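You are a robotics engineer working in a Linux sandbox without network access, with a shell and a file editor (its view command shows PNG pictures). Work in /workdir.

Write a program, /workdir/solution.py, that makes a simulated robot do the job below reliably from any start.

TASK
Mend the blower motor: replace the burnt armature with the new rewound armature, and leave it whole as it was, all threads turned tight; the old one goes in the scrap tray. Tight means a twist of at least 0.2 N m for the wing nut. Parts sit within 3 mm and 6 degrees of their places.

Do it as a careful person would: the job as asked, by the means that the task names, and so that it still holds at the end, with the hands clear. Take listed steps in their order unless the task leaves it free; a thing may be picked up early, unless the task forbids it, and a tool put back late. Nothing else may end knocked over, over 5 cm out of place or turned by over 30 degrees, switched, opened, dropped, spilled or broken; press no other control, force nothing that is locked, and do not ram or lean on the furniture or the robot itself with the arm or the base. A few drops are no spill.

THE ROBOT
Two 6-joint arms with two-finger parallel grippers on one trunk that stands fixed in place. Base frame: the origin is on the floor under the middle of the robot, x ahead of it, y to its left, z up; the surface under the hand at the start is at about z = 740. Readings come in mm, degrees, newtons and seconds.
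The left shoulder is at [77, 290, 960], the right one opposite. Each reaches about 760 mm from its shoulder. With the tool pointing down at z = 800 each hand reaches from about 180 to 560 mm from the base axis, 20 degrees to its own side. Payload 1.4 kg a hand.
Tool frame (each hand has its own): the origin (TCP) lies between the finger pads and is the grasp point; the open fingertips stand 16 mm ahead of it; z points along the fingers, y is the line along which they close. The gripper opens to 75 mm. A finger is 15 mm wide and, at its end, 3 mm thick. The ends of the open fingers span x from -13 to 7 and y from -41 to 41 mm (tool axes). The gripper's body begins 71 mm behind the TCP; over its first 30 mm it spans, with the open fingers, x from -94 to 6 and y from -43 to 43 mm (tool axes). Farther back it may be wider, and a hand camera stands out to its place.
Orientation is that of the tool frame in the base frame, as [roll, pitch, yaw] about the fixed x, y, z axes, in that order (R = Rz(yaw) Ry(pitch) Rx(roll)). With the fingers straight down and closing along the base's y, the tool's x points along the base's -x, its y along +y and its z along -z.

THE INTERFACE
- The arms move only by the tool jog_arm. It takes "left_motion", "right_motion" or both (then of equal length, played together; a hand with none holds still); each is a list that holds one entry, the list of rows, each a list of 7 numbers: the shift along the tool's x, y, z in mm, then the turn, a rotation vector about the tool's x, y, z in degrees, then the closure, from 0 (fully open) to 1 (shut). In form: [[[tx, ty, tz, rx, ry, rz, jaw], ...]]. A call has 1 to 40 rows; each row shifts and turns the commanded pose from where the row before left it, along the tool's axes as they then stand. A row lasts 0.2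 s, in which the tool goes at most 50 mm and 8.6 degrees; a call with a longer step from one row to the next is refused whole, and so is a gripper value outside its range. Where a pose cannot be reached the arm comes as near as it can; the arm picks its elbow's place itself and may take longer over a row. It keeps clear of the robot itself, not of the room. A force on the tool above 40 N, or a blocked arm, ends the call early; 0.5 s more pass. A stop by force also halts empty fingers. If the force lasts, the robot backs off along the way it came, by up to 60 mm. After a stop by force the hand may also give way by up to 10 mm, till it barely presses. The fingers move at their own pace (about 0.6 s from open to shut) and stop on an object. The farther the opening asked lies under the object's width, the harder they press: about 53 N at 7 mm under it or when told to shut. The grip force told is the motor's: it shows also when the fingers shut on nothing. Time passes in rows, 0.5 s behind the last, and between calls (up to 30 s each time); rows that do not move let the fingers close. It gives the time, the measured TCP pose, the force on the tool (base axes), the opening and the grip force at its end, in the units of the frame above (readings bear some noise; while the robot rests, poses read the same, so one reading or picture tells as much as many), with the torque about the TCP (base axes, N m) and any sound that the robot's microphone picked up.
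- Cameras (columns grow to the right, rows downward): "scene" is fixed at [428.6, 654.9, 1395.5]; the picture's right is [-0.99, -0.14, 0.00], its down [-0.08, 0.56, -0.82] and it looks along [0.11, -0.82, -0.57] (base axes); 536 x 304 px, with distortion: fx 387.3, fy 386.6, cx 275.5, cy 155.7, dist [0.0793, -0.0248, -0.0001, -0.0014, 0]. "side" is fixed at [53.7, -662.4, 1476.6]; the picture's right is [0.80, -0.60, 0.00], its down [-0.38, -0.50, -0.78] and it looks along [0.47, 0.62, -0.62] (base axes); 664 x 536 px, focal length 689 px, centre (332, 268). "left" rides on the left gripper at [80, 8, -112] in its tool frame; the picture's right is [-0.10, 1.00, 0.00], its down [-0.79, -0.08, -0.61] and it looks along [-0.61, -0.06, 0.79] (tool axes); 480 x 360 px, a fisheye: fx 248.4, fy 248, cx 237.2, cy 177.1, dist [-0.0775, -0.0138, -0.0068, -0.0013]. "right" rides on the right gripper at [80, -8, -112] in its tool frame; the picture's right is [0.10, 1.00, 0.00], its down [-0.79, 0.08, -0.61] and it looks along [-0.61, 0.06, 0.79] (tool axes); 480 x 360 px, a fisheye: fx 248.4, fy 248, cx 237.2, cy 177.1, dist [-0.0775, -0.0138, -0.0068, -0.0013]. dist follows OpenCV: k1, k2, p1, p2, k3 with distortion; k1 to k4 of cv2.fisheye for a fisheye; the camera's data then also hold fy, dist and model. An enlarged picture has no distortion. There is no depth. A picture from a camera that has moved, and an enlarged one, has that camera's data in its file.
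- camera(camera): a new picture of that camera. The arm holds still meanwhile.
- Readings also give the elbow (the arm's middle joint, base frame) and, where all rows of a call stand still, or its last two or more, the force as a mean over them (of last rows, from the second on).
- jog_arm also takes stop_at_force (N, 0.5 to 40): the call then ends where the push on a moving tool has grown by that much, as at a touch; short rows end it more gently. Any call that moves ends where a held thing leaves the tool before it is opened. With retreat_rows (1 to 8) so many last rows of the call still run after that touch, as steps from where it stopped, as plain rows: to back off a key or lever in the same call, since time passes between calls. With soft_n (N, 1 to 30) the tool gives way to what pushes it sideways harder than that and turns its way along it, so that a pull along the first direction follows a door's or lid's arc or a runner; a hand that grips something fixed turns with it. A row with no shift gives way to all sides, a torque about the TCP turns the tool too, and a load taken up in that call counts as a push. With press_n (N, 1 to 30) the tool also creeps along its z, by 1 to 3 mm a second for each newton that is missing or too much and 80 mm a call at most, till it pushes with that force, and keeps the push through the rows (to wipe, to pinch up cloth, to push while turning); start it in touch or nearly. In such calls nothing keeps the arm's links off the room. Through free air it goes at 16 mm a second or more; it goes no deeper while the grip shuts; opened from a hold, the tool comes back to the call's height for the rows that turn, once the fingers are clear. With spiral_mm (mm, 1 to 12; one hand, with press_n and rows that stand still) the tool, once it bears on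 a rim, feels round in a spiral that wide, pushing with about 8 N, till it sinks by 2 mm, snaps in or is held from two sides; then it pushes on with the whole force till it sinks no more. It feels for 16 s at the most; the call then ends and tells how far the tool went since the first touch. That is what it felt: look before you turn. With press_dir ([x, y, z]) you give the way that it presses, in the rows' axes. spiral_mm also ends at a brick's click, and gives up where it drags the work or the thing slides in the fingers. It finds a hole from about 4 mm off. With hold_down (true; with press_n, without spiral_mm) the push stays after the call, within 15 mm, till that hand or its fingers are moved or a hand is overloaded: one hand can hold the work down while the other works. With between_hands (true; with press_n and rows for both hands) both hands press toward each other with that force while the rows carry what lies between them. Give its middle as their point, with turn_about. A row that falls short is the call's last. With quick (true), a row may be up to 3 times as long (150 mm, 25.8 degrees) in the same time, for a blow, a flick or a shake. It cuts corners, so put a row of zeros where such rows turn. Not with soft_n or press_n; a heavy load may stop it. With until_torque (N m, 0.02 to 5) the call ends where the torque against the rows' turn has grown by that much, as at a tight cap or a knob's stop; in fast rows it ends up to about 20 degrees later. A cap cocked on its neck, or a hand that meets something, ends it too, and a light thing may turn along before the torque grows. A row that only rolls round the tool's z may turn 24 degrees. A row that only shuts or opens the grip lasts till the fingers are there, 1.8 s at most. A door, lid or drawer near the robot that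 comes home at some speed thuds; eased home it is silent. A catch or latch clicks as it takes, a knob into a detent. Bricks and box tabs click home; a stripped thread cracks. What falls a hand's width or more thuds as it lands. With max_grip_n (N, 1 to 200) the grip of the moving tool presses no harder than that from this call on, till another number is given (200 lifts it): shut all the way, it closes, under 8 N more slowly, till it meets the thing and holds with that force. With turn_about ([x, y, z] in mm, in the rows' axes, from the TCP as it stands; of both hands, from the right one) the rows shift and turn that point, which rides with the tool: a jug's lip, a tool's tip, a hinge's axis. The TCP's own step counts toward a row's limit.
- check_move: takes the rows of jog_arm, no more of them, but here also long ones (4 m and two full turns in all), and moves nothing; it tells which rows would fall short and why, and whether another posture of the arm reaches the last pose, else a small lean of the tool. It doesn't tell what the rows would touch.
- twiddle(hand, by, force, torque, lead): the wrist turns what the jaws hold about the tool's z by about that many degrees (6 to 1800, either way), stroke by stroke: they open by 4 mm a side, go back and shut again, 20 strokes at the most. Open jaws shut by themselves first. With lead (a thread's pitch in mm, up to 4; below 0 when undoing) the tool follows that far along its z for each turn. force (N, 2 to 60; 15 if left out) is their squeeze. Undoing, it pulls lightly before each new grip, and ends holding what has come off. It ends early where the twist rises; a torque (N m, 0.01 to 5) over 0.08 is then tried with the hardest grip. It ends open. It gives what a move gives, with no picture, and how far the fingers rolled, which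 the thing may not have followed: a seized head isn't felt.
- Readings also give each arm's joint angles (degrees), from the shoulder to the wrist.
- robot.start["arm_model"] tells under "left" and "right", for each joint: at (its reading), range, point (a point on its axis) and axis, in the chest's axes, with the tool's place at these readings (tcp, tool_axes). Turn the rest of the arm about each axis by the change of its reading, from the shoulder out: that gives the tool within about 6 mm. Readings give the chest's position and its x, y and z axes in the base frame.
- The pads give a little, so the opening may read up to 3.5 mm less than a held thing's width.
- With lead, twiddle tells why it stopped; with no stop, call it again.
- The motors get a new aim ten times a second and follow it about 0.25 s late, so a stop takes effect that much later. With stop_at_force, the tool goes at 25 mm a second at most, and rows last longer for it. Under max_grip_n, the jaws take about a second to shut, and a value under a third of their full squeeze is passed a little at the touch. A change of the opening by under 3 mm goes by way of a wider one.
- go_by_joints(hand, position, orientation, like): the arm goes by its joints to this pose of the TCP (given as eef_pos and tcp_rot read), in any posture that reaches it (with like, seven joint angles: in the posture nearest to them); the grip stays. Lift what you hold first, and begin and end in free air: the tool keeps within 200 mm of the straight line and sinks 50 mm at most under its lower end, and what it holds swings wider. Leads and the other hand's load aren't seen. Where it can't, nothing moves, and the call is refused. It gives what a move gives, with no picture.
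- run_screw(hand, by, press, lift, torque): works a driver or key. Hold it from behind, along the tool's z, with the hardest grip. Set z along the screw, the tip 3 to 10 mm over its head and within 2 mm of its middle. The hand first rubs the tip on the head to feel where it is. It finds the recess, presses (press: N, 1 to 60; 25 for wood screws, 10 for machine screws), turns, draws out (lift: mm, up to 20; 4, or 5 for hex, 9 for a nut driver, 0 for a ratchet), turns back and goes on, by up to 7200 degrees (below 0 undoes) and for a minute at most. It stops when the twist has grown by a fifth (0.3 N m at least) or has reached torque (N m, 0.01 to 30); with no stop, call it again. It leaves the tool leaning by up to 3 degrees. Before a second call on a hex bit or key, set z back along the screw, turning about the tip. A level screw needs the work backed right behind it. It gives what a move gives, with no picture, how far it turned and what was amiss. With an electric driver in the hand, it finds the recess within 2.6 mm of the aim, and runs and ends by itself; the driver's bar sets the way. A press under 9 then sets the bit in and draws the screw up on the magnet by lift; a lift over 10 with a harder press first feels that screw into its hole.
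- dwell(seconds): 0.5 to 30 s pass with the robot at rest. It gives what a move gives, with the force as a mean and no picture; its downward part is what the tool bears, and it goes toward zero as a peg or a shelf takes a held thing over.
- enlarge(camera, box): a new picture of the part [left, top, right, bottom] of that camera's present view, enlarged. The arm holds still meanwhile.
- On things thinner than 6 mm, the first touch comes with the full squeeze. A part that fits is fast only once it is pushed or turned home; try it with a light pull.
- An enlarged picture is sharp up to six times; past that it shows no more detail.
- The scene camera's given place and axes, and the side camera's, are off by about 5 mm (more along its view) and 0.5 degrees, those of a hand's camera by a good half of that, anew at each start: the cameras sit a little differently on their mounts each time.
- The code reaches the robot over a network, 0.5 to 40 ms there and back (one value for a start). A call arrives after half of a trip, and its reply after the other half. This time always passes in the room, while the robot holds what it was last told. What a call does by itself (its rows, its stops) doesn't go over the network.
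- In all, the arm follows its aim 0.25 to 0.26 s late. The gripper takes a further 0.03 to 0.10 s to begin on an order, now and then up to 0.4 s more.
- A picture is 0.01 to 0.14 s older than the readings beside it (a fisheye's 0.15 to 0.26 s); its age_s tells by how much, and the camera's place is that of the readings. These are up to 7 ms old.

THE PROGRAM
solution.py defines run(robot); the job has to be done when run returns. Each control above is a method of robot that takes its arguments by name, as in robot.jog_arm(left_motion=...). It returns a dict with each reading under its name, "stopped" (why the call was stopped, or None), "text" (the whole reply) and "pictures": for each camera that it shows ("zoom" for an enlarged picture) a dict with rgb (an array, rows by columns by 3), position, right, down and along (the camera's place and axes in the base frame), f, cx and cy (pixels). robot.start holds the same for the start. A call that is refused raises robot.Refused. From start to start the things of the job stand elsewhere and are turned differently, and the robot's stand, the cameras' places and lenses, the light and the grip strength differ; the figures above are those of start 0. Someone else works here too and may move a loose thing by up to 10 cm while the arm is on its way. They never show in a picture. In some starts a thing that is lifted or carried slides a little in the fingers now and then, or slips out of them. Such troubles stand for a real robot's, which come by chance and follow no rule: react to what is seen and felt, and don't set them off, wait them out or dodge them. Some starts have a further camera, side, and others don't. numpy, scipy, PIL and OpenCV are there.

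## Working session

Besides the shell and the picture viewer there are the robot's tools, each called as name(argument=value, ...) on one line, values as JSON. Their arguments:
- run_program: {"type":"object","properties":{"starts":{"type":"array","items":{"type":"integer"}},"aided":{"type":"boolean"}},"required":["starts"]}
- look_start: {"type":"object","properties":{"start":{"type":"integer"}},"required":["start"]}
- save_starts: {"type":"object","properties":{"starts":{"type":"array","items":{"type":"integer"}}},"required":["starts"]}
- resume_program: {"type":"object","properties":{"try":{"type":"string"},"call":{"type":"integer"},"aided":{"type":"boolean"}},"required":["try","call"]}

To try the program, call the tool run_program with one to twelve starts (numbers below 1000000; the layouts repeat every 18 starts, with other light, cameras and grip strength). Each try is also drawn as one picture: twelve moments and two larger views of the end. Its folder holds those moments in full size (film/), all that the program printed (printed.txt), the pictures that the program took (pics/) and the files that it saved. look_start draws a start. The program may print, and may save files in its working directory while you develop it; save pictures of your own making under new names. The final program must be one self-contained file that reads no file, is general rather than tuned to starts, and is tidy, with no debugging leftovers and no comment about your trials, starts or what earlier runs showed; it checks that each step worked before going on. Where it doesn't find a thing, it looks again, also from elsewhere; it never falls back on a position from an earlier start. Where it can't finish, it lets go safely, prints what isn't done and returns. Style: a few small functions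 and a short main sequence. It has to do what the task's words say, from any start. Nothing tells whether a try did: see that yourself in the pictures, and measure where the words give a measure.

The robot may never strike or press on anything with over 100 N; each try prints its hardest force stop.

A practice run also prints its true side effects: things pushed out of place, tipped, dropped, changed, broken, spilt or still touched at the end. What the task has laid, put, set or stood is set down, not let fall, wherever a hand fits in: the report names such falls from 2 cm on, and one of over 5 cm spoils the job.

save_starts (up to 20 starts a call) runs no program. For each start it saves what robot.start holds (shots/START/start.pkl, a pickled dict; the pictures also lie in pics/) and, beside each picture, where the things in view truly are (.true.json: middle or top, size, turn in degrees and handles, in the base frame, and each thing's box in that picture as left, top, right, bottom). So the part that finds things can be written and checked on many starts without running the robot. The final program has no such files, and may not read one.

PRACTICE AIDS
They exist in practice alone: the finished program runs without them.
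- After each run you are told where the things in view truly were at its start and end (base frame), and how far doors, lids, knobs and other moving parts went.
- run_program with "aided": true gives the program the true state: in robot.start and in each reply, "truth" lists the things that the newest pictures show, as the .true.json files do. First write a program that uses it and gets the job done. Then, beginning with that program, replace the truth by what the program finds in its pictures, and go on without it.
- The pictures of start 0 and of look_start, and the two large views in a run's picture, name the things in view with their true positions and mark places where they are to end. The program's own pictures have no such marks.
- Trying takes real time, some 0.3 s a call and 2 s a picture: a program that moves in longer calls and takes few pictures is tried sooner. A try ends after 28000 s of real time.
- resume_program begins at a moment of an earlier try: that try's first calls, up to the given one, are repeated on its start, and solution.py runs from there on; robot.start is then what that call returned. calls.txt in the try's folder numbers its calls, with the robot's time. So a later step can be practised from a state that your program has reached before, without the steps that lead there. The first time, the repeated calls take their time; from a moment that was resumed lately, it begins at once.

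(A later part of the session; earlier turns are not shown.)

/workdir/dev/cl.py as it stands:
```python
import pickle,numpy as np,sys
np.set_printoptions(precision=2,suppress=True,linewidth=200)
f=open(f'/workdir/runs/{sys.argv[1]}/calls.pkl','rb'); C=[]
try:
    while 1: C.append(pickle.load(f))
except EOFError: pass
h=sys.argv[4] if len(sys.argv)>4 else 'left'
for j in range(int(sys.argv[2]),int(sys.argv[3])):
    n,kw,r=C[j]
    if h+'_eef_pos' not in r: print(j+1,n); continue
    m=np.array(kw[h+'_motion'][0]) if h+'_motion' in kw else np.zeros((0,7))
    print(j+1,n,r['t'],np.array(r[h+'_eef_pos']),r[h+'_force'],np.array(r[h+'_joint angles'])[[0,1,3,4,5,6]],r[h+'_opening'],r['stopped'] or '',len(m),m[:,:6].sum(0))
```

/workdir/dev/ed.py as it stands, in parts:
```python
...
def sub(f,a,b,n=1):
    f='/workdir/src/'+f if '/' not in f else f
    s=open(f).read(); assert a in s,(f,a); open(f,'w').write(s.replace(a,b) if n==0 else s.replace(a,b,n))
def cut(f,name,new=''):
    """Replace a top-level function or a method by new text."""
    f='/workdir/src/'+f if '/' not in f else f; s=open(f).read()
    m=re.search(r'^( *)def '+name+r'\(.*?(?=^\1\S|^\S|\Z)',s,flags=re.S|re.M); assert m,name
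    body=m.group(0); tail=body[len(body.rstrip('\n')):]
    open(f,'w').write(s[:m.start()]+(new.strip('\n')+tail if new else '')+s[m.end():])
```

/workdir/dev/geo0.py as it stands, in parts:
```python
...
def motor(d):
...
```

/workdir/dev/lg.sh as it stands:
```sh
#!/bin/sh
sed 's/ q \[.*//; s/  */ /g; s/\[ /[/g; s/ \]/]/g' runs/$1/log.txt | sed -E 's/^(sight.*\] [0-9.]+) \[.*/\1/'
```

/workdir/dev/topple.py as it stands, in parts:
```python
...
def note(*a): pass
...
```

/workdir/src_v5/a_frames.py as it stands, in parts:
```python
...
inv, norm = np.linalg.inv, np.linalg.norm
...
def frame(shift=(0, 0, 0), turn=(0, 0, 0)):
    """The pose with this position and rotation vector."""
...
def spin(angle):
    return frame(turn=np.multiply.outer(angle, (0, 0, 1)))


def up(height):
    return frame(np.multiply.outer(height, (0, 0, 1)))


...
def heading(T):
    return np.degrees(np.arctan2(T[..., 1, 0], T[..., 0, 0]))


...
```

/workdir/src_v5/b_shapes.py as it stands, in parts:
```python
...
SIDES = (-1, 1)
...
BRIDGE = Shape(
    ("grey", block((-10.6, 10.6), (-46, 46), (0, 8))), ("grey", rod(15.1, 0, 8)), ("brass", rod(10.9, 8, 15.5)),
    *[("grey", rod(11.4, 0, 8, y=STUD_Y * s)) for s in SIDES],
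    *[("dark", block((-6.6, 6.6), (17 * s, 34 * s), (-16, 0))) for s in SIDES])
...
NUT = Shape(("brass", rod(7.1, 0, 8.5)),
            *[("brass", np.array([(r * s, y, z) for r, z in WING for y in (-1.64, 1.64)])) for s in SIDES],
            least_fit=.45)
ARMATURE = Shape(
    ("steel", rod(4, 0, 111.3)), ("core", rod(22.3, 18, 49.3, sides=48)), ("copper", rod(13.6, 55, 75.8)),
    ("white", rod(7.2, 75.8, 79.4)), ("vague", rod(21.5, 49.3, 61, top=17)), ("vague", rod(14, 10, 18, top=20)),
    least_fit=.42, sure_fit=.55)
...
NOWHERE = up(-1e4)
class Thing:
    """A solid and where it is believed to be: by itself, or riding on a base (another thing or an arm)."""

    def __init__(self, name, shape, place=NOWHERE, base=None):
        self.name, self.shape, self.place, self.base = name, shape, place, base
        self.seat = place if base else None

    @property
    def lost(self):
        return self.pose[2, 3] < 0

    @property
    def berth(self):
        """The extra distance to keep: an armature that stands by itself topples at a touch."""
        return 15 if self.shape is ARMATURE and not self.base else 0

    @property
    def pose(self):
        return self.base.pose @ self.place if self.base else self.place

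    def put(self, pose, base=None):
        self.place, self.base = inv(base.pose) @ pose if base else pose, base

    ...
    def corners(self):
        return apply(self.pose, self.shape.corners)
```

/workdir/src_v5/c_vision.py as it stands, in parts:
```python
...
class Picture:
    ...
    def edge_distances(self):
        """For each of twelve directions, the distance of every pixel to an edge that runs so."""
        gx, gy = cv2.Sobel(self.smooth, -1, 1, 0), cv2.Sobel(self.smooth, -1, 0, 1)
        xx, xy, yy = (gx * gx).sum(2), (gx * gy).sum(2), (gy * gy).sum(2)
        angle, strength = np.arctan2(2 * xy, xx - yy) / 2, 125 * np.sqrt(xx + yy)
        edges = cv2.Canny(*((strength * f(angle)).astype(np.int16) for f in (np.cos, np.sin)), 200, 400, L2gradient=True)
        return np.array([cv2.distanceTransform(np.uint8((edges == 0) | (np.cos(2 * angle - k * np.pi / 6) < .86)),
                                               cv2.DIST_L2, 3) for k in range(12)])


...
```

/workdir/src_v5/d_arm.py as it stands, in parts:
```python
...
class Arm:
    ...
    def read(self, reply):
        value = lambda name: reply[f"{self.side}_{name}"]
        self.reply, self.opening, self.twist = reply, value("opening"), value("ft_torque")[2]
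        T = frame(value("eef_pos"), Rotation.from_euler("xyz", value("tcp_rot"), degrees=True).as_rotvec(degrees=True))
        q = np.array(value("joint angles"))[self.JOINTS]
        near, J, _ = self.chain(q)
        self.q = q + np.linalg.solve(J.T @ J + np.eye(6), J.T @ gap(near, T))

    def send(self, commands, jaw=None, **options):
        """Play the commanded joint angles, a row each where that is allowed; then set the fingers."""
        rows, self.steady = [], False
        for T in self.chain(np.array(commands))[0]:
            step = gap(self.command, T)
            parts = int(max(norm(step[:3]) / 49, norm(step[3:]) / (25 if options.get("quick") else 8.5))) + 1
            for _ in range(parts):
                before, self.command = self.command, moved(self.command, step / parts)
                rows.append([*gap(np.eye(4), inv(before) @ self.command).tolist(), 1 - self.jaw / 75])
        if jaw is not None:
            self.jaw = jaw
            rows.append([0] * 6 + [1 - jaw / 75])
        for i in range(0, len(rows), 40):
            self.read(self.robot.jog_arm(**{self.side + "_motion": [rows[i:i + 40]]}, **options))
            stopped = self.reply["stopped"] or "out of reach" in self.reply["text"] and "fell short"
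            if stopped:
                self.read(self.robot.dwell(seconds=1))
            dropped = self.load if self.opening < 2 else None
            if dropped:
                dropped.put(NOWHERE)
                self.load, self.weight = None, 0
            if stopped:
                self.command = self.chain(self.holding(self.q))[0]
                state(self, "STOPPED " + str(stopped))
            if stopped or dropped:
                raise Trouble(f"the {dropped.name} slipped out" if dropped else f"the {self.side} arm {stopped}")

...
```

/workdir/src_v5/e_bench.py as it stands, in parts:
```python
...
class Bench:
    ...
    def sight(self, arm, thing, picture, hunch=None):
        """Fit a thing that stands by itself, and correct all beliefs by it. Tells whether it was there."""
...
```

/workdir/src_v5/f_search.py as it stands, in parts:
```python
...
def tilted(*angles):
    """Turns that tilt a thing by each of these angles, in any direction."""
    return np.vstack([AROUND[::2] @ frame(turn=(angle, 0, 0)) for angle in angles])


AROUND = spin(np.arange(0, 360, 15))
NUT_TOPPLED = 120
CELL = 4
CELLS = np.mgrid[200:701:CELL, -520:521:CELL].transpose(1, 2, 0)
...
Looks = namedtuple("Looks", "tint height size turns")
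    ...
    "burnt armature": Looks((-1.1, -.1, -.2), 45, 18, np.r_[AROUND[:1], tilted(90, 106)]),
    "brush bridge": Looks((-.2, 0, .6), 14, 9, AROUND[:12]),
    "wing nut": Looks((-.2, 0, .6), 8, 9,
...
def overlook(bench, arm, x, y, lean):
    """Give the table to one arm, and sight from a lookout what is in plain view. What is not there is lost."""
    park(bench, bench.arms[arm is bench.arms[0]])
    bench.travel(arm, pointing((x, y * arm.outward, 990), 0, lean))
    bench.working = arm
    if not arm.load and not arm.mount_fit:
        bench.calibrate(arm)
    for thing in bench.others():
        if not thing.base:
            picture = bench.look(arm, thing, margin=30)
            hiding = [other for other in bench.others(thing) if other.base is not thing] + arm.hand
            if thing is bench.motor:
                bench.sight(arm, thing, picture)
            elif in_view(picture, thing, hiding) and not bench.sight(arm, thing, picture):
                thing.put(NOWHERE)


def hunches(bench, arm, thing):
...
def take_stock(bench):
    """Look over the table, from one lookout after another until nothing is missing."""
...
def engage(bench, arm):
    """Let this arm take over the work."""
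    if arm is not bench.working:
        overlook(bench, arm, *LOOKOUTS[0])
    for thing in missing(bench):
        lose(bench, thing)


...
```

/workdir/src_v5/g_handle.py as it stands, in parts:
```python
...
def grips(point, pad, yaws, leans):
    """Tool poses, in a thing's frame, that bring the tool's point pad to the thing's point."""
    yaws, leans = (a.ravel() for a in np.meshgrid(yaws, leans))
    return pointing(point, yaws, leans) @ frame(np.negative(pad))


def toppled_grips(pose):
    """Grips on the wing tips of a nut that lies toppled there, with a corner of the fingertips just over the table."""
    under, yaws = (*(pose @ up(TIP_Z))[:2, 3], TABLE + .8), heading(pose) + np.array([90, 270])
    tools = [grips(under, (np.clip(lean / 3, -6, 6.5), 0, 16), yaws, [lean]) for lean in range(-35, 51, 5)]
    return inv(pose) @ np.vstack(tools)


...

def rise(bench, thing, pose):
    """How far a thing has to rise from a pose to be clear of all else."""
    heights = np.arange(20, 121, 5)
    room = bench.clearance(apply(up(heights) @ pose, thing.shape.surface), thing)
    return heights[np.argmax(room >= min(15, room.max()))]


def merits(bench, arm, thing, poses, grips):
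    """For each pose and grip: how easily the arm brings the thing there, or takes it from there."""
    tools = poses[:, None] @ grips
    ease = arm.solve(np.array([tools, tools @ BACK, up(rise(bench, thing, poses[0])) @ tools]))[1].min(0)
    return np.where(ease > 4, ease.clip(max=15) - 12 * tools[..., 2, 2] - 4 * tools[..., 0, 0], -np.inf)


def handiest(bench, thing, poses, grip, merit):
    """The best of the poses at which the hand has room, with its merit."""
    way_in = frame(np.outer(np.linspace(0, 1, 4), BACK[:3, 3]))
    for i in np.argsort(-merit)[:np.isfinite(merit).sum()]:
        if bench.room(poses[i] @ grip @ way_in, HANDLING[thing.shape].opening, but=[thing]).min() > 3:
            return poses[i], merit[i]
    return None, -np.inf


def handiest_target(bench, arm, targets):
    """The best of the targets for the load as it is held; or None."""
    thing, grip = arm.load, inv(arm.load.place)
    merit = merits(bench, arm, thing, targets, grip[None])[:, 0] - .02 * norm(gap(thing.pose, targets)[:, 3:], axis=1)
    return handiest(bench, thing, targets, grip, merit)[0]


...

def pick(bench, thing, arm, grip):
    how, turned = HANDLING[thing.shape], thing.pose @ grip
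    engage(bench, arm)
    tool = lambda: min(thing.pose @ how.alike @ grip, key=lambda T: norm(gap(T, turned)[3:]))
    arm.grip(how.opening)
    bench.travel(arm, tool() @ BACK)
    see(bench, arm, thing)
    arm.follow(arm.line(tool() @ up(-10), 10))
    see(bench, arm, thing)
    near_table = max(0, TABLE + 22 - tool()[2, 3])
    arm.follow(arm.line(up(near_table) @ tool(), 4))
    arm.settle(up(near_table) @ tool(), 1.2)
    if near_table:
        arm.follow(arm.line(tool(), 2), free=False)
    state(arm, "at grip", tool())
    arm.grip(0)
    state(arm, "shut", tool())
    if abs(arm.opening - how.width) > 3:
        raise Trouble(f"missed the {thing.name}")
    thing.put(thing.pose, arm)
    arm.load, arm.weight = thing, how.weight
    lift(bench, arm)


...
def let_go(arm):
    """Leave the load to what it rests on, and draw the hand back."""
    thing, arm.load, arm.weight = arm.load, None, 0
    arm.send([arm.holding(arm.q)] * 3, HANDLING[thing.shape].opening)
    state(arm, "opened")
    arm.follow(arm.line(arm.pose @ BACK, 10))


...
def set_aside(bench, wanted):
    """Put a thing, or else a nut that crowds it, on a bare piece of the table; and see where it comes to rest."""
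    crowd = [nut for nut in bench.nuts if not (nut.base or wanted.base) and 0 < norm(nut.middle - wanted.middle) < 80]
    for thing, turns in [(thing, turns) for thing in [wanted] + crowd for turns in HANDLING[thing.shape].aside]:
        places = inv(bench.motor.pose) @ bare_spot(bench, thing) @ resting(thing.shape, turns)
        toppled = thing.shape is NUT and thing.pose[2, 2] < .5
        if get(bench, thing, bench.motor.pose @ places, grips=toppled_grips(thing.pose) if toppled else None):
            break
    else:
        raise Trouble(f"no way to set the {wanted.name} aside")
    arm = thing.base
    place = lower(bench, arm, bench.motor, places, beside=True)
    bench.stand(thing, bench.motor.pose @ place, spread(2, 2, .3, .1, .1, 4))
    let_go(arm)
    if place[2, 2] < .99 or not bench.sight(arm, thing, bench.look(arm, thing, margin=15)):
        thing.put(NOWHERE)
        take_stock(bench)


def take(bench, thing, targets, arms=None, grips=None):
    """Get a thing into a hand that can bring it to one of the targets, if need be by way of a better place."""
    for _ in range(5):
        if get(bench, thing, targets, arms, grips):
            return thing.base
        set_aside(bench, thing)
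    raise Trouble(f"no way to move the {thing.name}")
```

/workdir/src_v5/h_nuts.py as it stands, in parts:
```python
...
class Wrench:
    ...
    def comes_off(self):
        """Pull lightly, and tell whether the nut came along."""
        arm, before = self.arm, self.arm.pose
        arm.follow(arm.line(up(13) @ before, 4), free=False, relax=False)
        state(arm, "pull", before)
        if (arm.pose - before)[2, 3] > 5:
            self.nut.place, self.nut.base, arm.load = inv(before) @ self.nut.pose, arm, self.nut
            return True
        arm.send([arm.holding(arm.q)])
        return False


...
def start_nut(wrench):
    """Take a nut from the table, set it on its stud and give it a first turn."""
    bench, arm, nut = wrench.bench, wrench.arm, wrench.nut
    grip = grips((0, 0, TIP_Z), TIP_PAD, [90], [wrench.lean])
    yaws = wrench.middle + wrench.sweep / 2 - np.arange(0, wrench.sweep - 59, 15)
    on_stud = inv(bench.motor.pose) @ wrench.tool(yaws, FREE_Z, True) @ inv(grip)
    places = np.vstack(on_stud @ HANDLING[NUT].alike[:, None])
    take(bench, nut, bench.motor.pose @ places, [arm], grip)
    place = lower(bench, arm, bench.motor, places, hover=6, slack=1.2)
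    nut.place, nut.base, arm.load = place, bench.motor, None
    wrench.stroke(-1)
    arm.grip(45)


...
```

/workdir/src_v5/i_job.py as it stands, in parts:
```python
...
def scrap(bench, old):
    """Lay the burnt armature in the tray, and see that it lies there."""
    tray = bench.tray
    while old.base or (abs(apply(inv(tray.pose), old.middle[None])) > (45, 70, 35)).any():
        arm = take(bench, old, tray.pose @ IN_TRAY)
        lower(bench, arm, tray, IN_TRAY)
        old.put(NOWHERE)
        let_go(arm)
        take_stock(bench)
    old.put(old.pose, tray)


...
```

```bash
cd /workdir; python3 dev/cl.py 050_start92 66 85 | cut -c1-190; sh dev/lg.sh 050_start92 | grep -v "^sight motor" | grep -B7 -A14 -m1 "bad grasp" | cut -c1-150; ls runs/050_start92 | grep "^v0[12]" | tr '\n' ' '
```

```text
67 jog_arm 115.5 [497.9  18.2 863.1] [-1.5, 0.8, -0.1] [ 32.   54.   51.9  58.9  76.8 -47.5] 30.5  2 [-0.3   0.64 -0.67 -0.13 -0.12  0.05]
68 jog_arm 117.8 [496.5  17.8 864.4] [-2.2, 1.6, 1.1] [ 34.7  52.5  54.6  56.1 105.8  41.8] 30.5  9 [  0.79  -2.4   -0.1  -31.08   0.48 -84.73]
69 jog_arm 118.7 [497.   17.4 863.2] [-0.9, 0.4, 1.0] [ 34.8  52.5  55.   55.6 105.7  41.8] 45.6  2 [-0.49 -0.4  -0.65  0.31  0.13 -0.11]
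70 jog_arm 121.0 [499.7  18.5 865.3] [4.5, -2.4, 1.0] [ 32.   54.2  51.1  59.3  77.1 -47.3] 45.6  9 [-1.21  1.61  1.92 30.93  0.64 84.5 ]
71 dwell 122.0 [499.5  18.4 863.9] [1.1, 0.1, 0.4] [ 32.1  54.2  51.3  59.1  77.1 -47.3] 45.6  0 [0. 0. 0. 0. 0. 0.]
72 dwell 123.0 [499.5  18.5 863.9] [0.7, -0.4, 0.9] [ 32.   54.2  51.3  59.1  77.1 -47.3] 45.6  0 [0. 0. 0. 0. 0. 0.]
73 enlarge
74 jog_arm 124.9 [497.2  19.6 860.7] [-2.4, 1.3, -0.4] [ 32.   54.3  51.9  59.1  77.1 -47.3] 45.6  4 [ 0.55  0.1   0.7   0.03  0.   -0.01]
75 jog_arm 126.2 [499.   18.8 861.8] [0.4, -0.8, 0.6] [ 32.   54.3  51.7  58.8  77.1 -47.3] 45.6  4 [-0.46 -0.08 -0.47 -0.05 -0.06  0.01]
76 jog_arm 127.5 [498.3  18.2 860.6] [-4.6, 1.9, 0.4] [ 32.   54.5  51.5  59.1  76.8 -47.3] 12.4  2 [ 0.4   0.29  0.89 -0.02  0.05 -0.03]
77 jog_arm 129.9 [496.9  17.5 862.1] [1.3, -0.1, 0.4] [ 34.7  52.9  54.5  56.  105.5  41.5] 12.4  9 [  0.02  -2.33  -2.42 -31.13   0.19 -84.38]
78 jog_arm 131.0 [499.3  15.9 861.8] [1.9, -0.9, 0.7] [ 34.6  52.9  54.6  55.1 105.2  41.4] 45.4  2 [ 0.25 -1.02  1.92  0.43  0.33  0.12]
79 jog_arm 133.3 [497.9  18.3 858.9] [2.8, -1.0, 1.0] [ 32.1  54.7  51.5  59.1  76.9 -48.2] 45.4  9 [-2.13  1.68  0.74 31.17  0.47 85.24]
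80 jog_arm 134.9 [497.8  18.3 858.7] [-0.8, 0.5, -0.4] [ 32.2  54.7  51.5  59.1  77.  -48.2] 30.5  2 [ 0.47 -0.37  1.53  0.06  0.09 -0.04]
81 jog_arm 137.2 [511.4  18.4 866.1] [2.3, -1.0, 0.0] [ 34.2  52.9  54.2  53.6 107.1  41.6] 2.4  9 [ -0.66  -0.46  -4.55 -31.68   0.02 -85.3 ]
82 jog_arm 138.5 [513.1  19.8 865.7] [1.7, -1.7, 0.2] [ 34.1  52.9  54.4  53.2 107.3  41.5] 45.1  2 [-14.48  -2.47   3.16   0.81  -2.71  -1.17]
83 jog_arm 140.9 [499.1  19.5 864.2] [-2.9, 0.2, -0.6] [ 31.9  54.2  51.3  59.2  77.2 -46.2] 45.1  9 [12.48  4.24 -3.07 30.4   3.56 84.43]
84 jog_arm 142.0 [497.9  19.4 864.1] [-1.8, -0.1, -0.7] [ 32.   54.2  51.3  59.4  77.  -46.1] 30.5  2 [-0.34  0.7  -0.89 -0.   -0.05 -0.07]
85 jog_arm 143.1 [497.8  19.3 864.1] [-1.8, 0.7, -0.1] [ 32.   54.2  51.3  59.4  77.  -46.1] 45.6  2 [ 0.12 -1.2   0.01  0.27  0.02 -0.11]
wrench left 20 90 -35.0 10
travel left [473.53 19.88 903.06] level [903. 903.] spare 3.9 [25. 23.93]
refine wing nut [0.15 -0.01 -0.1 -0.08 -0.29 -0.7] 0.97 place [0.15 -46.01 98.9 -0.29 -0.16 89.3]
refine wing nut [0.06 0.1 0.16 -0.05 0.32 0.77] 0.92 place [0.2 -45.91 99.06 -0.08 0.13 90.08]
refine wing nut [-0.39 0.07 0.19 0.12 0.04 0.04] 0.92 place [-0.39 -45.93 99.27 0.13 -0.07 99.41]
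 sway [0.02 0.05 0.21 -0.21 -0.02 -0.]
refine wing nut [-0.39 0.17 -0.07 -0.16 -0.11 -0.73] 0.92 place [-0.39 -45.84 100.21 -0.21 0.06 99.34]
#84 142s bad grasp -79 False z 100.71 at [486.56 20.79 862.77] [-0.47 0.42 0.94 -0.08 0.45 0.14] F [-1.8, -0.1, -0.7] M [0.03, -0.02, 0.03] o 30.5 54.
refine wing nut [-0.4 -0.03 0.06 0.03 -0.85 11.67] 0.53 place [-0.4 -46.03 100.77 0.62 -0.69 -67.21]
#88 146s bad grasp -79 False z 100.77 at [486.88 20.6 862.41] [-0.32 0.38 -0.99 -0.11 0.53 0.08] F [-1.8, 0.3, 0.1] M [-0.02, -0.04, 0.02] o 30.5 53.8
refine wing nut [0.16 0.06 0.05 -0.22 1.33 -13.01] 0.41 place [-0.4 -46.03 100.77 0.62 -0.69 -67.21]
TROUBLE 91 the wing nut is not where it was
DUMP trouble91.pkl 91
travel left [380. 90. 990.] level [891. 891.] spare 2.0 [10.72 25.]
sight rest [0.57 -0.32 -0.18 0.03 0.13 -0.05] 0.91
sight new armature [0.44 -0.49 -2.67 -0.11 0.11 -0.33] 0.78
refine wing nut [-1.11 1.53 -4.66 -7.05 -2.32 8.92] 0.32 place [0. -46. 102. 0. 0. 90.]
refine wing nut [1.61 3.84 -1.19 -0.82 1.83 29.17] 0.42 place [0. -46. 102. 0. 0. 120.]
refine wing nut [0.27 0.52 -0.02 -1.15 -0.58 9.96] 0.43 place [0. -46. 102. 0. 0. 150.]
refine wing nut [0.1 0.67 0.22 -0.79 -0.26 8.57] 0.92 place [0.09 -45.33 102.22 0.42 -1.18 -171.42]
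wrench left 20 90 -30.0 10
travel left [470.19 13.4 903.46] level [903. 903.] spare 5.0 [25. 25.]
v010_spot.jpg v011_wide_new_armature.jpg v012_spot.jpg v013_refine.jpg v014_refine.jpg v015_refine.jpg v016_refine.jpg v017_refine.jpg v018_refine.jpg v019_refine.jpg v020_refine.jpg v021_refine.jpg v022_refine.jpg v023_refine.jpg v024_refine.jpg v025_refine.jpg v026_refine.jpg v027_refine.jpg v028_refine.jpg v029_refine.jpg 
```

```bash
cd /workdir; export PYTHONPATH=$PYTHONPATH:dev; python3 - <<'E'
from ed import *
# --- things remember where they were last
sub('b_shapes.py','''        self.seat = place if base else None
''','''        self.seat, self.last, self.hold = place if base else None, None, None
''')
sub('b_shapes.py','''    @property
    def middle(self):''','''    def vanish(self):
        self.last, self.place, self.base = self.pose, NOWHERE, None

    @property
    def middle(self):''')
sub('d_arm.py','dropped.put(NOWHERE)','dropped.vanish()')
sub('f_search.py','''not bench.sight(arm, thing, picture):
                thing.put(NOWHERE)''','''not bench.sight(arm, thing, picture):
                thing.vanish()''')
sub('f_search.py','''    else:
        thing.put(NOWHERE)
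    raise Trouble''','''    elif not thing.lost:
        thing.vanish()
    raise Trouble''')
sub('g_handle.py','''        thing.put(NOWHERE)
        take_stock(bench)''','''        thing.vanish()
        take_stock(bench)''')
sub('i_job.py','''        old.put(NOWHERE)
        let_go(arm)''','''        old.vanish()
        let_go(arm)''')
sub('c_vision.py','''                                               cv2.DIST_L2, 3) for k in range(12)])''','''                                               cv2.DIST_L2, 3) for k in range(12)]).clip(max=1000)''')

# --- holds
s=open('src/g_handle.py').read()
a=s.index('def toppled_grips'); b=s.index('def rise(')
s=s[:a]+'''def deep_grips(point, yaws, leans):
    """Grips that bring the lowest corner of the fingertips down to the point."""
    return np.vstack([grips(point, (np.clip(lean / 3, -6, 6.5), 0, 16 - max(0, lean - 45) / 10), yaws, [lean]) for lean in leans])


def lying(headings, tilts):
    """Turns that tilt an armature's top towards these headings, with any roll."""
    return np.vstack([spin(yaw) @ frame(turn=(0, tilt, 0)) @ AROUND[::3] for yaw in headings for tilt in tilts])


def rolled(headings, rolls):
    """Turns that roll the bridge over towards these headings, either end first."""
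    return np.vstack([spin(yaw) @ frame(turn=(0, roll, 0)) @ HALF_TURNS for yaw in headings for roll in rolls])


TIP_PAD, TIP_Z, HUB_PAD, HUB_Z = (0, 0, 5), 13.5, (2.5, 0, 13), 7.5
BACK = frame((0, 0, -45))
# A way to hold a part: the grips, the opening on the part and the opening before it.
Hold = namedtuple("Hold", "grips width opening")
BY_SHAFT = Hold(grips((0, 0, 97), (0, 0, 9), [0], range(10, 91, 10)), 7.5, 36)
BY_CORE = Hold(grips((0, 0, 34), (0, 0, 6), [0], range(60, 121, 15)), 44, 62)
BY_PLATE = Hold(grips((0, 0, 4), (0, 0, 5), [90, 270], range(-20, 41, 5)), 29.5, 48)
BY_BOSS = Hold(deep_grips((0, 0, 8.5), [0, 180], range(-40, 91, 5)), 21, 36)
BY_BRUSH = Hold(np.vstack([frame(turn=(0, 180, 0)) @ deep_grips((0, 25.5 * s, 2), [0, 180], range(-40, 51, 5)) for s in SIDES]), 16.5, 32)
BY_WINGS = Hold(grips((0, 0, TIP_Z), TIP_PAD, [90], range(-30, 66, 5)), 30.5, 48)
# Turns that leave a part the same; its holds; its weight in N where that tells; and the ways to set it aside.
# The first way is the upright one; from the next it rights itself; the last ones lay it ready for a better grip.
Handling = namedtuple("Handling", "alike holds weight aside")
HANDLING = {
    ARMATURE: Handling(AROUND, [BY_SHAFT, BY_CORE], 4,
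                       [AROUND, lying((-20, 0, 20), (75, 90)), lying(range(0, 360, 45), (60, 90))]),
    BRIDGE: Handling(AROUND[:1], [BY_PLATE, BY_BOSS, BY_BRUSH], 0,
                     [AROUND, rolled(range(0, 360, 15), [10]), rolled((165, 180, 195), (BRIDGE_TOPPLED, 90, 110)),
                      rolled((-15, 0, 15), [180])]),
    NUT: Handling(HALF_TURNS, [BY_WINGS], 0, [AROUND, tilted(25, -25), tilted(35, -35), tilted(NUT_TOPPLED)[6:8]])}


def holds_of(thing):
    """The holds of a part. A toppled nut lies so flat that the fingertips have to go down to what it lies on."""
    if thing.shape is not NUT or thing.pose[2, 2] > .5:
        return HANDLING[thing.shape].holds
    under = *(thing.pose @ up(TIP_Z))[:2, 3], thing.corners[:, 2].min() + .8
    tools = deep_grips(under, heading(thing.pose) + np.array([90, 270]), range(-35, 51, 5))
    return [BY_WINGS._replace(grips=inv(thing.pose) @ tools)]


'''+s[b:]
open('src/g_handle.py','w').write(s)
sub('g_handle.py','def handiest(bench, thing, poses, grip, merit):','def handiest(bench, thing, poses, grip, opening, merit):')
sub('g_handle.py','way_in, HANDLING[thing.shape].opening, but','way_in, opening, but')
sub('g_handle.py','return handiest(bench, thing, targets, grip, merit)[0]','return handiest(bench, thing, targets, grip, thing.hold.opening, merit)[0]')
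cut('g_handle.py','plan','''
def plan(bench, thing, targets, arms, hold):
    """An arm and one of the hold's grips that can take the thing to one of the targets; or None."""
    starts, options, best = thing.pose @ HANDLING[thing.shape].alike, [], (-np.inf, None)
    for arm in arms:
        taking, giving = (merits(bench, arm, thing, poses, hold.grips) for poses in (starts, targets))
        options += [(min(take.max(), give.max()), arm, grip, take, give)
                    for grip, take, give in zip(hold.grips, taking.T, giving.T)]
    for hope, arm, grip, take, give in sorted(options, key=lambda option: -option[0]):
        if hope > best[0]:
            start, merit = handiest(bench, thing, starts, grip, hold.opening, take)
            if merit > best[0]:
                merit = min(merit, handiest(bench, thing, targets, grip, hold.opening, give)[1])
                best = max(best, (merit, (arm, inv(thing.pose) @ start @ grip)), key=lambda way: way[0])
    note("plan", thing.name, best[1] and (best[1][0].side, round(best[0], 1), "lean", round(np.degrees(np.arccos(-.9999 * best[1][1][2, 2]))), hold.width))
    return best[1]
''')
sub('g_handle.py','''def pick(bench, thing, arm, grip):
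    how, turned = HANDLING[thing.shape], thing.pose @ grip
    engage(bench, arm)
''','''def pick(bench, thing, hold, arm, grip):
    how, turned = HANDLING[thing.shape], thing.pose @ grip
    engage(bench, arm)
''')
sub('g_handle.py','arm.grip(how.opening)','arm.grip(hold.opening)')
sub('g_handle.py','abs(arm.opening - how.width) > 3','abs(arm.opening - hold.width) > 3')
sub('g_handle.py','''    arm.load, arm.weight = thing, how.weight
''','''    arm.load, arm.weight, thing.hold = thing, how.weight, hold
''')
sub('g_handle.py','* 3, HANDLING[thing.shape].opening)','* 3, thing.hold.opening)')
cut('g_handle.py','get','''
def get(bench, thing, targets, arms=None, holds=None):
    """Pick a thing up if a hand can bring it to one of the targets; tell whether it is now held so."""
    arms = arms or bench.arms
    for hold in holds or holds_of(thing):
        way = thing.base not in bench.arms and plan(bench, thing, targets, arms, hold)
        if way and way[0] is not bench.working:
            engage(bench, way[0])
            way = plan(bench, thing, targets, arms, hold)
        if way:
            pick(bench, thing, hold, *way)
    return thing.base in arms and handiest_target(bench, thing.base, targets) is not None
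''')
sub('g_handle.py','''        toppled = thing.shape is NUT and thing.pose[2, 2] < .5
        if get(bench, thing, bench.motor.pose @ places, grips=toppled_grips(thing.pose) if toppled else None):''',
'''        if get(bench, thing, bench.motor.pose @ places):''')
sub('g_handle.py','def take(bench, thing, targets, arms=None, grips=None):','def take(bench, thing, targets, arms=None, holds=None):')
sub('g_handle.py','get(bench, thing, targets, arms, grips)','get(bench, thing, targets, arms, holds)')
sub('h_nuts.py','take(bench, nut, bench.motor.pose @ places, [arm], grip)','take(bench, nut, bench.motor.pose @ places, [arm], [BY_WINGS._replace(grips=grip)])')
sub('h_nuts.py','on_stud @ HANDLING[NUT].alike[:, None]','on_stud @ HALF_TURNS[:, None]')
sub('h_nuts.py','''            self.nut.place, self.nut.base, arm.load = inv(before) @ self.nut.pose, arm, self.nut
''','''            self.nut.place, self.nut.base, self.nut.hold, arm.load = inv(before) @ self.nut.pose, arm, BY_WINGS, self.nut
''')
sub('f_search.py','''NUT_TOPPLED = 120
''','''HALF_TURNS = AROUND[::12]
NUT_TOPPLED, BRIDGE_TOPPLED = 120, 62
''')
sub('f_search.py','''Looks((-.2, 0, .6), 14, 9, AROUND[:12]),''','''Looks((0, -.3, -.45), 4, 16, np.r_[AROUND[:12], tilted(BRIDGE_TOPPLED, 90, 180) @ spin(90)]),''')
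E
grep -n "NOWHERE" src/*.py | cut -c1-120; ls runs/050_start94/pics | wc -l; ls runs/050_start94/pics | sed -n '150,156p'; cat runs/050_start94/pics/$(ls runs/050_start94/pics | grep json | sed -n 80p) | head -c 600
```

```text
src/b_shapes.py:127:NOWHERE = up(-1e4)
src/b_shapes.py:133:    def __init__(self, name, shape, place=NOWHERE, base=None):
src/b_shapes.py:154:        self.last, self.place, self.base = self.pose, NOWHERE, None
src/f_search.py:108:    thing.put(NOWHERE)
src/f_search.py:121:    thing.put(NOWHERE)
1012
170_zoom.png
174_zoom.json
174_zoom.png
179_zoom.json
179_zoom.png
184_zoom.json
184_zoom.png
{"position": [282.7, 94.1, 1079.3], "right": [0.1527, 0.9881, -0.0162], "down": [0.6439, -0.087, 0.7602], "along": [0.7497, -0.1265, -0.6496], "f": 557.2, "cx": 546.0, "cy": 402.4, "age_s": 0.17}
```

```bash
cd /workdir && ls && wc -l src/* && cat src/a_frames.py src/b_shapes.py
```

```text
__pycache__
build.sh
dev
my
pics
runs
shots
solution.py
src
src_v1
src_v2
src_v3
src_v4
src_v5
start0
   71 src/a_frames.py
  162 src/b_shapes.py
  102 src/c_vision.py
  190 src/d_arm.py
  131 src/e_bench.py
  157 src/f_search.py
  250 src/g_handle.py
  157 src/h_nuts.py
   93 src/i_job.py
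 1313 total
"""Mend the blower motor: wing nuts and bridge off, armatures swapped, bridge on, wing nuts tight.

Every part is a solid whose edges are fitted to the pictures of the hands' cameras. The same fits correct the arms'
readings, so each grip and each insertion is aimed by sight. A step that fails is begun again after a fresh look.
"""
from collections import namedtuple
from functools import cache, cached_property

import cv2
import numpy as np
from scipy.ndimage import gaussian_filter, maximum_filter, minimum_filter1d
from scipy.spatial import ConvexHull
from scipy.spatial.transform import Rotation

inv, norm = np.linalg.inv, np.linalg.norm
TABLE = 740.0


class Trouble(Exception):
    """A step did not work."""


# ---------------------------------------------------------------- poses (mm, degrees; all take stacks)

def frame(shift=(0, 0, 0), turn=(0, 0, 0)):
    """The pose with this position and rotation vector."""
    shift, turn = np.broadcast_arrays(np.array(shift, float), np.array(turn, float))
    T = np.zeros(shift.shape[:-1] + (4, 4))
    rotation = Rotation.from_rotvec(np.radians(turn).reshape(-1, 3))
    T[..., :3, :3] = rotation.as_matrix().reshape(shift.shape + (3,))
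    T[..., :3, 3], T[..., 3, 3] = shift, 1
    return T


def from_axes(axes):
    return frame(turn=Rotation.from_matrix(np.transpose(axes)).as_rotvec(degrees=True))


def spin(angle):
    return frame(turn=np.multiply.outer(angle, (0, 0, 1)))


def up(height):
    return frame(np.multiply.outer(height, (0, 0, 1)))


def apply(T, points):
    return points @ T[..., :3, :3].swapaxes(-1, -2) + T[..., None, :3, 3]


def gap(A, B):
    """The shift and turn, in base axes, that lead from pose A to pose B."""
    shift = B[..., :3, 3] - A[..., :3, 3]
    R = (B[..., :3, :3] @ A[..., :3, :3].swapaxes(-1, -2)).reshape(-1, 3, 3)
    return np.concatenate([shift, np.degrees(Rotation.from_matrix(R).as_rotvec()).reshape(shift.shape)], -1)


def moved(T, step):
    """Pose T after a shift and a turn about its own origin, both in base axes."""
    out = frame(turn=step[..., 3:]) @ T
    out[..., :3, 3] = T[..., :3, 3] + step[..., :3]
    return out


def heading(T):
    return np.degrees(np.arctan2(T[..., 1, 0], T[..., 0, 0]))


def pointing(point, yaw, lean):
    """A tool pose with the fingers down, their tips swung towards the direction yaw by lean."""
    return frame(point) @ spin(yaw) @ frame(turn=np.multiply.outer(180 - np.asarray(lean), (0, 1, 0)))


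# ---------------------------------------------------------------- solids

FAR = 40.0


def rod(radius, low, high, x=0, y=0, top=None, sides=32):
    angle = (np.arange(sides) + .5) * 2 * np.pi / sides
    return np.vstack([np.c_[x + r * np.cos(angle), y + r * np.sin(angle), np.full(sides, z)]
                      for r, z in ((radius, low), (top or radius, high))])


def block(xs, ys, zs):
    return np.array([(x, y, z) for x in xs for y in ys for z in zs], float)


class Shape:
    """A solid of convex pieces, each given as (stuff, corners). Stuff "vague" hides things but shows no edges.

    A picture has to show the share least_fit of its outline where it is expected, and sure_fit elsewhere."""

    def __init__(self, *pieces, least_fit=.55, sure_fit=.63):
        self.stuff, self.least_fit, self.sure_fit = np.array([stuff for stuff, _ in pieces]), least_fit, sure_fit
        self.corners = np.vstack([corners for _, corners in pieces])
        self.middle = (self.corners.min(0) + self.corners.max(0)) / 2
        self.planes, self.bounds, self.faces, edges = [], [], [], []
        for i, (stuff, corners) in enumerate(pieces):
            hull = ConvexHull(corners)
            self.faces.extend(corners[hull.simplices])
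            self.planes.append(np.unique(hull.equations.round(5), axis=0))
            self.bounds.append((corners.min(0), corners.max(0)))
            normals = hull.equations[:, :3]
            for (face, j), other in np.ndenumerate(hull.neighbors):
                if other > face and normals[face] @ normals[other] < .9999:
                    edges.append([*corners[np.delete(hull.simplices[face], j)], normals[face], normals[other], [i] * 3])
        self.starts, self.ends, self.left, self.right, piece = np.array(edges).swapaxes(0, 1)
        self.piece = piece[:, 0].astype(int)

    @cached_property
    def surface(self):
        """Points all over the faces."""
        mix = np.array([(i, j, 16 - i - j) for i in range(17) for j in range(17 - i)]) / 16
        points = (mix @ np.array(self.faces)).reshape(-1, 3)
        cells = points // (norm(np.ptp(points, axis=0)) / 16)
        sparse = points[np.unique(cells, axis=0, return_index=True)[1]]
        return np.vstack([self.corners[::1 + len(self.corners) // 130], sparse])

    def hides(self, eye, points, swell=None):
        """Which points lie behind this solid, seen from eye."""
        hidden = np.zeros(len(points), bool)
        for i, planes in enumerate(self.planes):
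            rate = (points - eye) @ planes[:, :3].T
            meet = ((-.15 if swell is None else swell[:, i, None]) - planes @ np.r_[eye, 1]) / (rate + 1e-12)
            hidden |= np.where(rate < 0, meet, 0).max(1) < np.minimum(np.where(rate > 0, meet, 1).min(1), 1)
        return hidden

    def outline(self, eye, spacing):
        """Points along the edges that eye sees, and the edges' directions there."""
        left, right = (((eye - self.starts) * n).sum(1) > 0 for n in (self.left, self.right))
        sharp = (self.left * self.right).sum(1) < .8
        edge = np.flatnonzero(((left != right) | left & sharp) & (self.stuff[self.piece] != "vague"))
        lengths = np.cumsum(norm(self.ends[edge] - self.starts[edge], axis=1))
        along = np.arange(spacing / 2, lengths[-1], spacing)
        k = np.searchsorted(lengths, along)
        ways = self.ends[edge[k]] - self.starts[edge[k]]
        ways /= norm(ways, axis=1)[:, None]
        points, own = self.ends[edge[k]] - (lengths[k] - along)[:, None] * ways, self.piece[edge[k], None]
        seamless = (own != np.arange(len(self.stuff))) & (self.stuff[own] == self.stuff)
        seen = ~self.hides(eye, points, np.where(seamless, .1, -.15))
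        return points[seen], ways[seen]

    def distance(self, points):
        """How far the points lie outside, up to FAR."""
        out = np.full(points.shape[:-1], FAR)
        close = (abs(points - self.middle) < np.ptp(self.corners, axis=0) / 2 + FAR).all(-1)
        points, least = points[close], out[close]
        for planes, (low, high) in zip(self.planes, self.bounds):
            near = ((points > low - FAR) & (points < high + FAR)).all(-1)
            least[near] = np.minimum(least[near], (points[near] @ planes[:, :3].T + planes[:, 3]).max(1))
        out[close] = least
        return out


SIDES = (-1, 1)
STUD_Y, BRIDGE_Z, NUT_Z, STUD_TOP, BEARING_Z = 46, 91, 99, 107.5, 10
STATOR = Shape(
    ("blue", block((-49.5, 49.5), (-74.5, 74.5), (0, 7))), ("label", block((-47.9, -34), (-35, 35), (6, 7.3))),
    ("olive", rod(30.7, 7, 56.5, sides=48)), ("dark", rod(28.4, 55, 56.8, sides=48)),
    *[("steel", rod(6.5, 7, BRIDGE_Z, y=STUD_Y * s)) for s in SIDES],
    *[("steel", rod(3, BRIDGE_Z, STUD_TOP, y=STUD_Y * s)) for s in SIDES],
    *[("olive", block((-9, 9), (27 * s, 54 * s), (51.7, 56.2))) for s in SIDES],
    *[("steel", rod(4.45, 7, 9.7, 38.3 * s, 63 * t, sides=6)) for s in SIDES for t in SIDES])
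BRIDGE = Shape(
    ("grey", block((-10.6, 10.6), (-46, 46), (0, 8))), ("grey", rod(15.1, 0, 8)), ("brass", rod(10.9, 8, 15.5)),
    *[("grey", rod(11.4, 0, 8, y=STUD_Y * s)) for s in SIDES],
    *[("dark", block((-6.6, 6.6), (17 * s, 34 * s), (-16, 0))) for s in SIDES])
WING = [(3.2, 1), (11.7, 5.1), (15.6, 10.5), (15.6, 16.7), (11, 17.5), (3.2, 4.2)]
NUT = Shape(("brass", rod(7.1, 0, 8.5)),
            *[("brass", np.array([(r * s, y, z) for r, z in WING for y in (-1.64, 1.64)])) for s in SIDES],
            least_fit=.45)
ARMATURE = Shape(
    ("steel", rod(4, 0, 111.3)), ("core", rod(22.3, 18, 49.3, sides=48)), ("copper", rod(13.6, 55, 75.8)),
    ("white", rod(7.2, 75.8, 79.4)), ("vague", rod(21.5, 49.3, 61, top=17)), ("vague", rod(14, 10, 18, top=20)),
    least_fit=.42, sure_fit=.55)
REST = Shape(("wood", block((-30, 30), (-75, 75), (0, 8))),
             *[("disc", rod(24.5, 8, 18, y=45 * s, sides=48)) for s in SIDES],
             *[("hole", rod(6, 17, 18.2, y=45 * s)) for s in SIDES])
TRAY = Shape(("red", block((-54, 54), (-79, 79), (0, 4))),
             *[("red", block((52 * s, 55 * s), (-80, 80), (0, 30))) for s in SIDES],
             *[("red", block((-55, 55), (77 * s, 80 * s), (0, 30))) for s in SIDES])
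PALM = Shape(("vague", block((-94, 8), (-55, 55), (-120, -56))))
WRIST = Shape(("vague", rod(60, -270, -120, x=-45, sides=8)), ("vague", block((0, 105), (-28, 28), (-138, -102))))


@cache
def fingers(opening):
    levels = [(16, -.3, 2.75), (-9.4, .67, 7.34), (-60, 4.1, 28.7)]
    return Shape(*[("rubber", np.array([
        (x, s * (opening / 2 + y), z) for z, inner, outer in pair
        for x, y in ((6.5, inner), (6.5, outer), (.9 * z - 20.2, inner), (.9 * z - 20.2, inner + 2))]))
        for s in SIDES for pair in (levels[:2], levels[1:])],
        *[("vague", np.vstack([block((-96, -60), (s * opening / 2, s * (opening / 2 + 28)), (-75, -50)),
                               block((-32, -28), (s * (opening / 2 + 1), s * (opening / 2 + 4)), (-12,))])) for s in SIDES])


NOWHERE = up(-1e4)


class Thing:
    """A solid and where it is believed to be: by itself, or riding on a base (another thing or an arm)."""

    def __init__(self, name, shape, place=NOWHERE, base=None):
        self.name, self.shape, self.place, self.base = name, shape, place, base
        self.seat, self.last, self.hold = place if base else None, None, None

    @property
    def lost(self):
        return self.pose[2, 3] < 0

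    @property
    def berth(self):
        """The extra distance to keep: an armature that stands by itself topples at a touch."""
        return 15 if self.shape is ARMATURE and not self.base else 0

    @property
    def pose(self):
        return self.base.pose @ self.place if self.base else self.place

    def put(self, pose, base=None):
        self.place, self.base = inv(base.pose) @ pose if base else pose, base

    def vanish(self):
        self.last, self.place, self.base = self.pose, NOWHERE, None

    @property
    def middle(self):
        return apply(self.pose, self.shape.middle[None])[0]

    @property
    def corners(self):
        return apply(self.pose, self.shape.corners)
```

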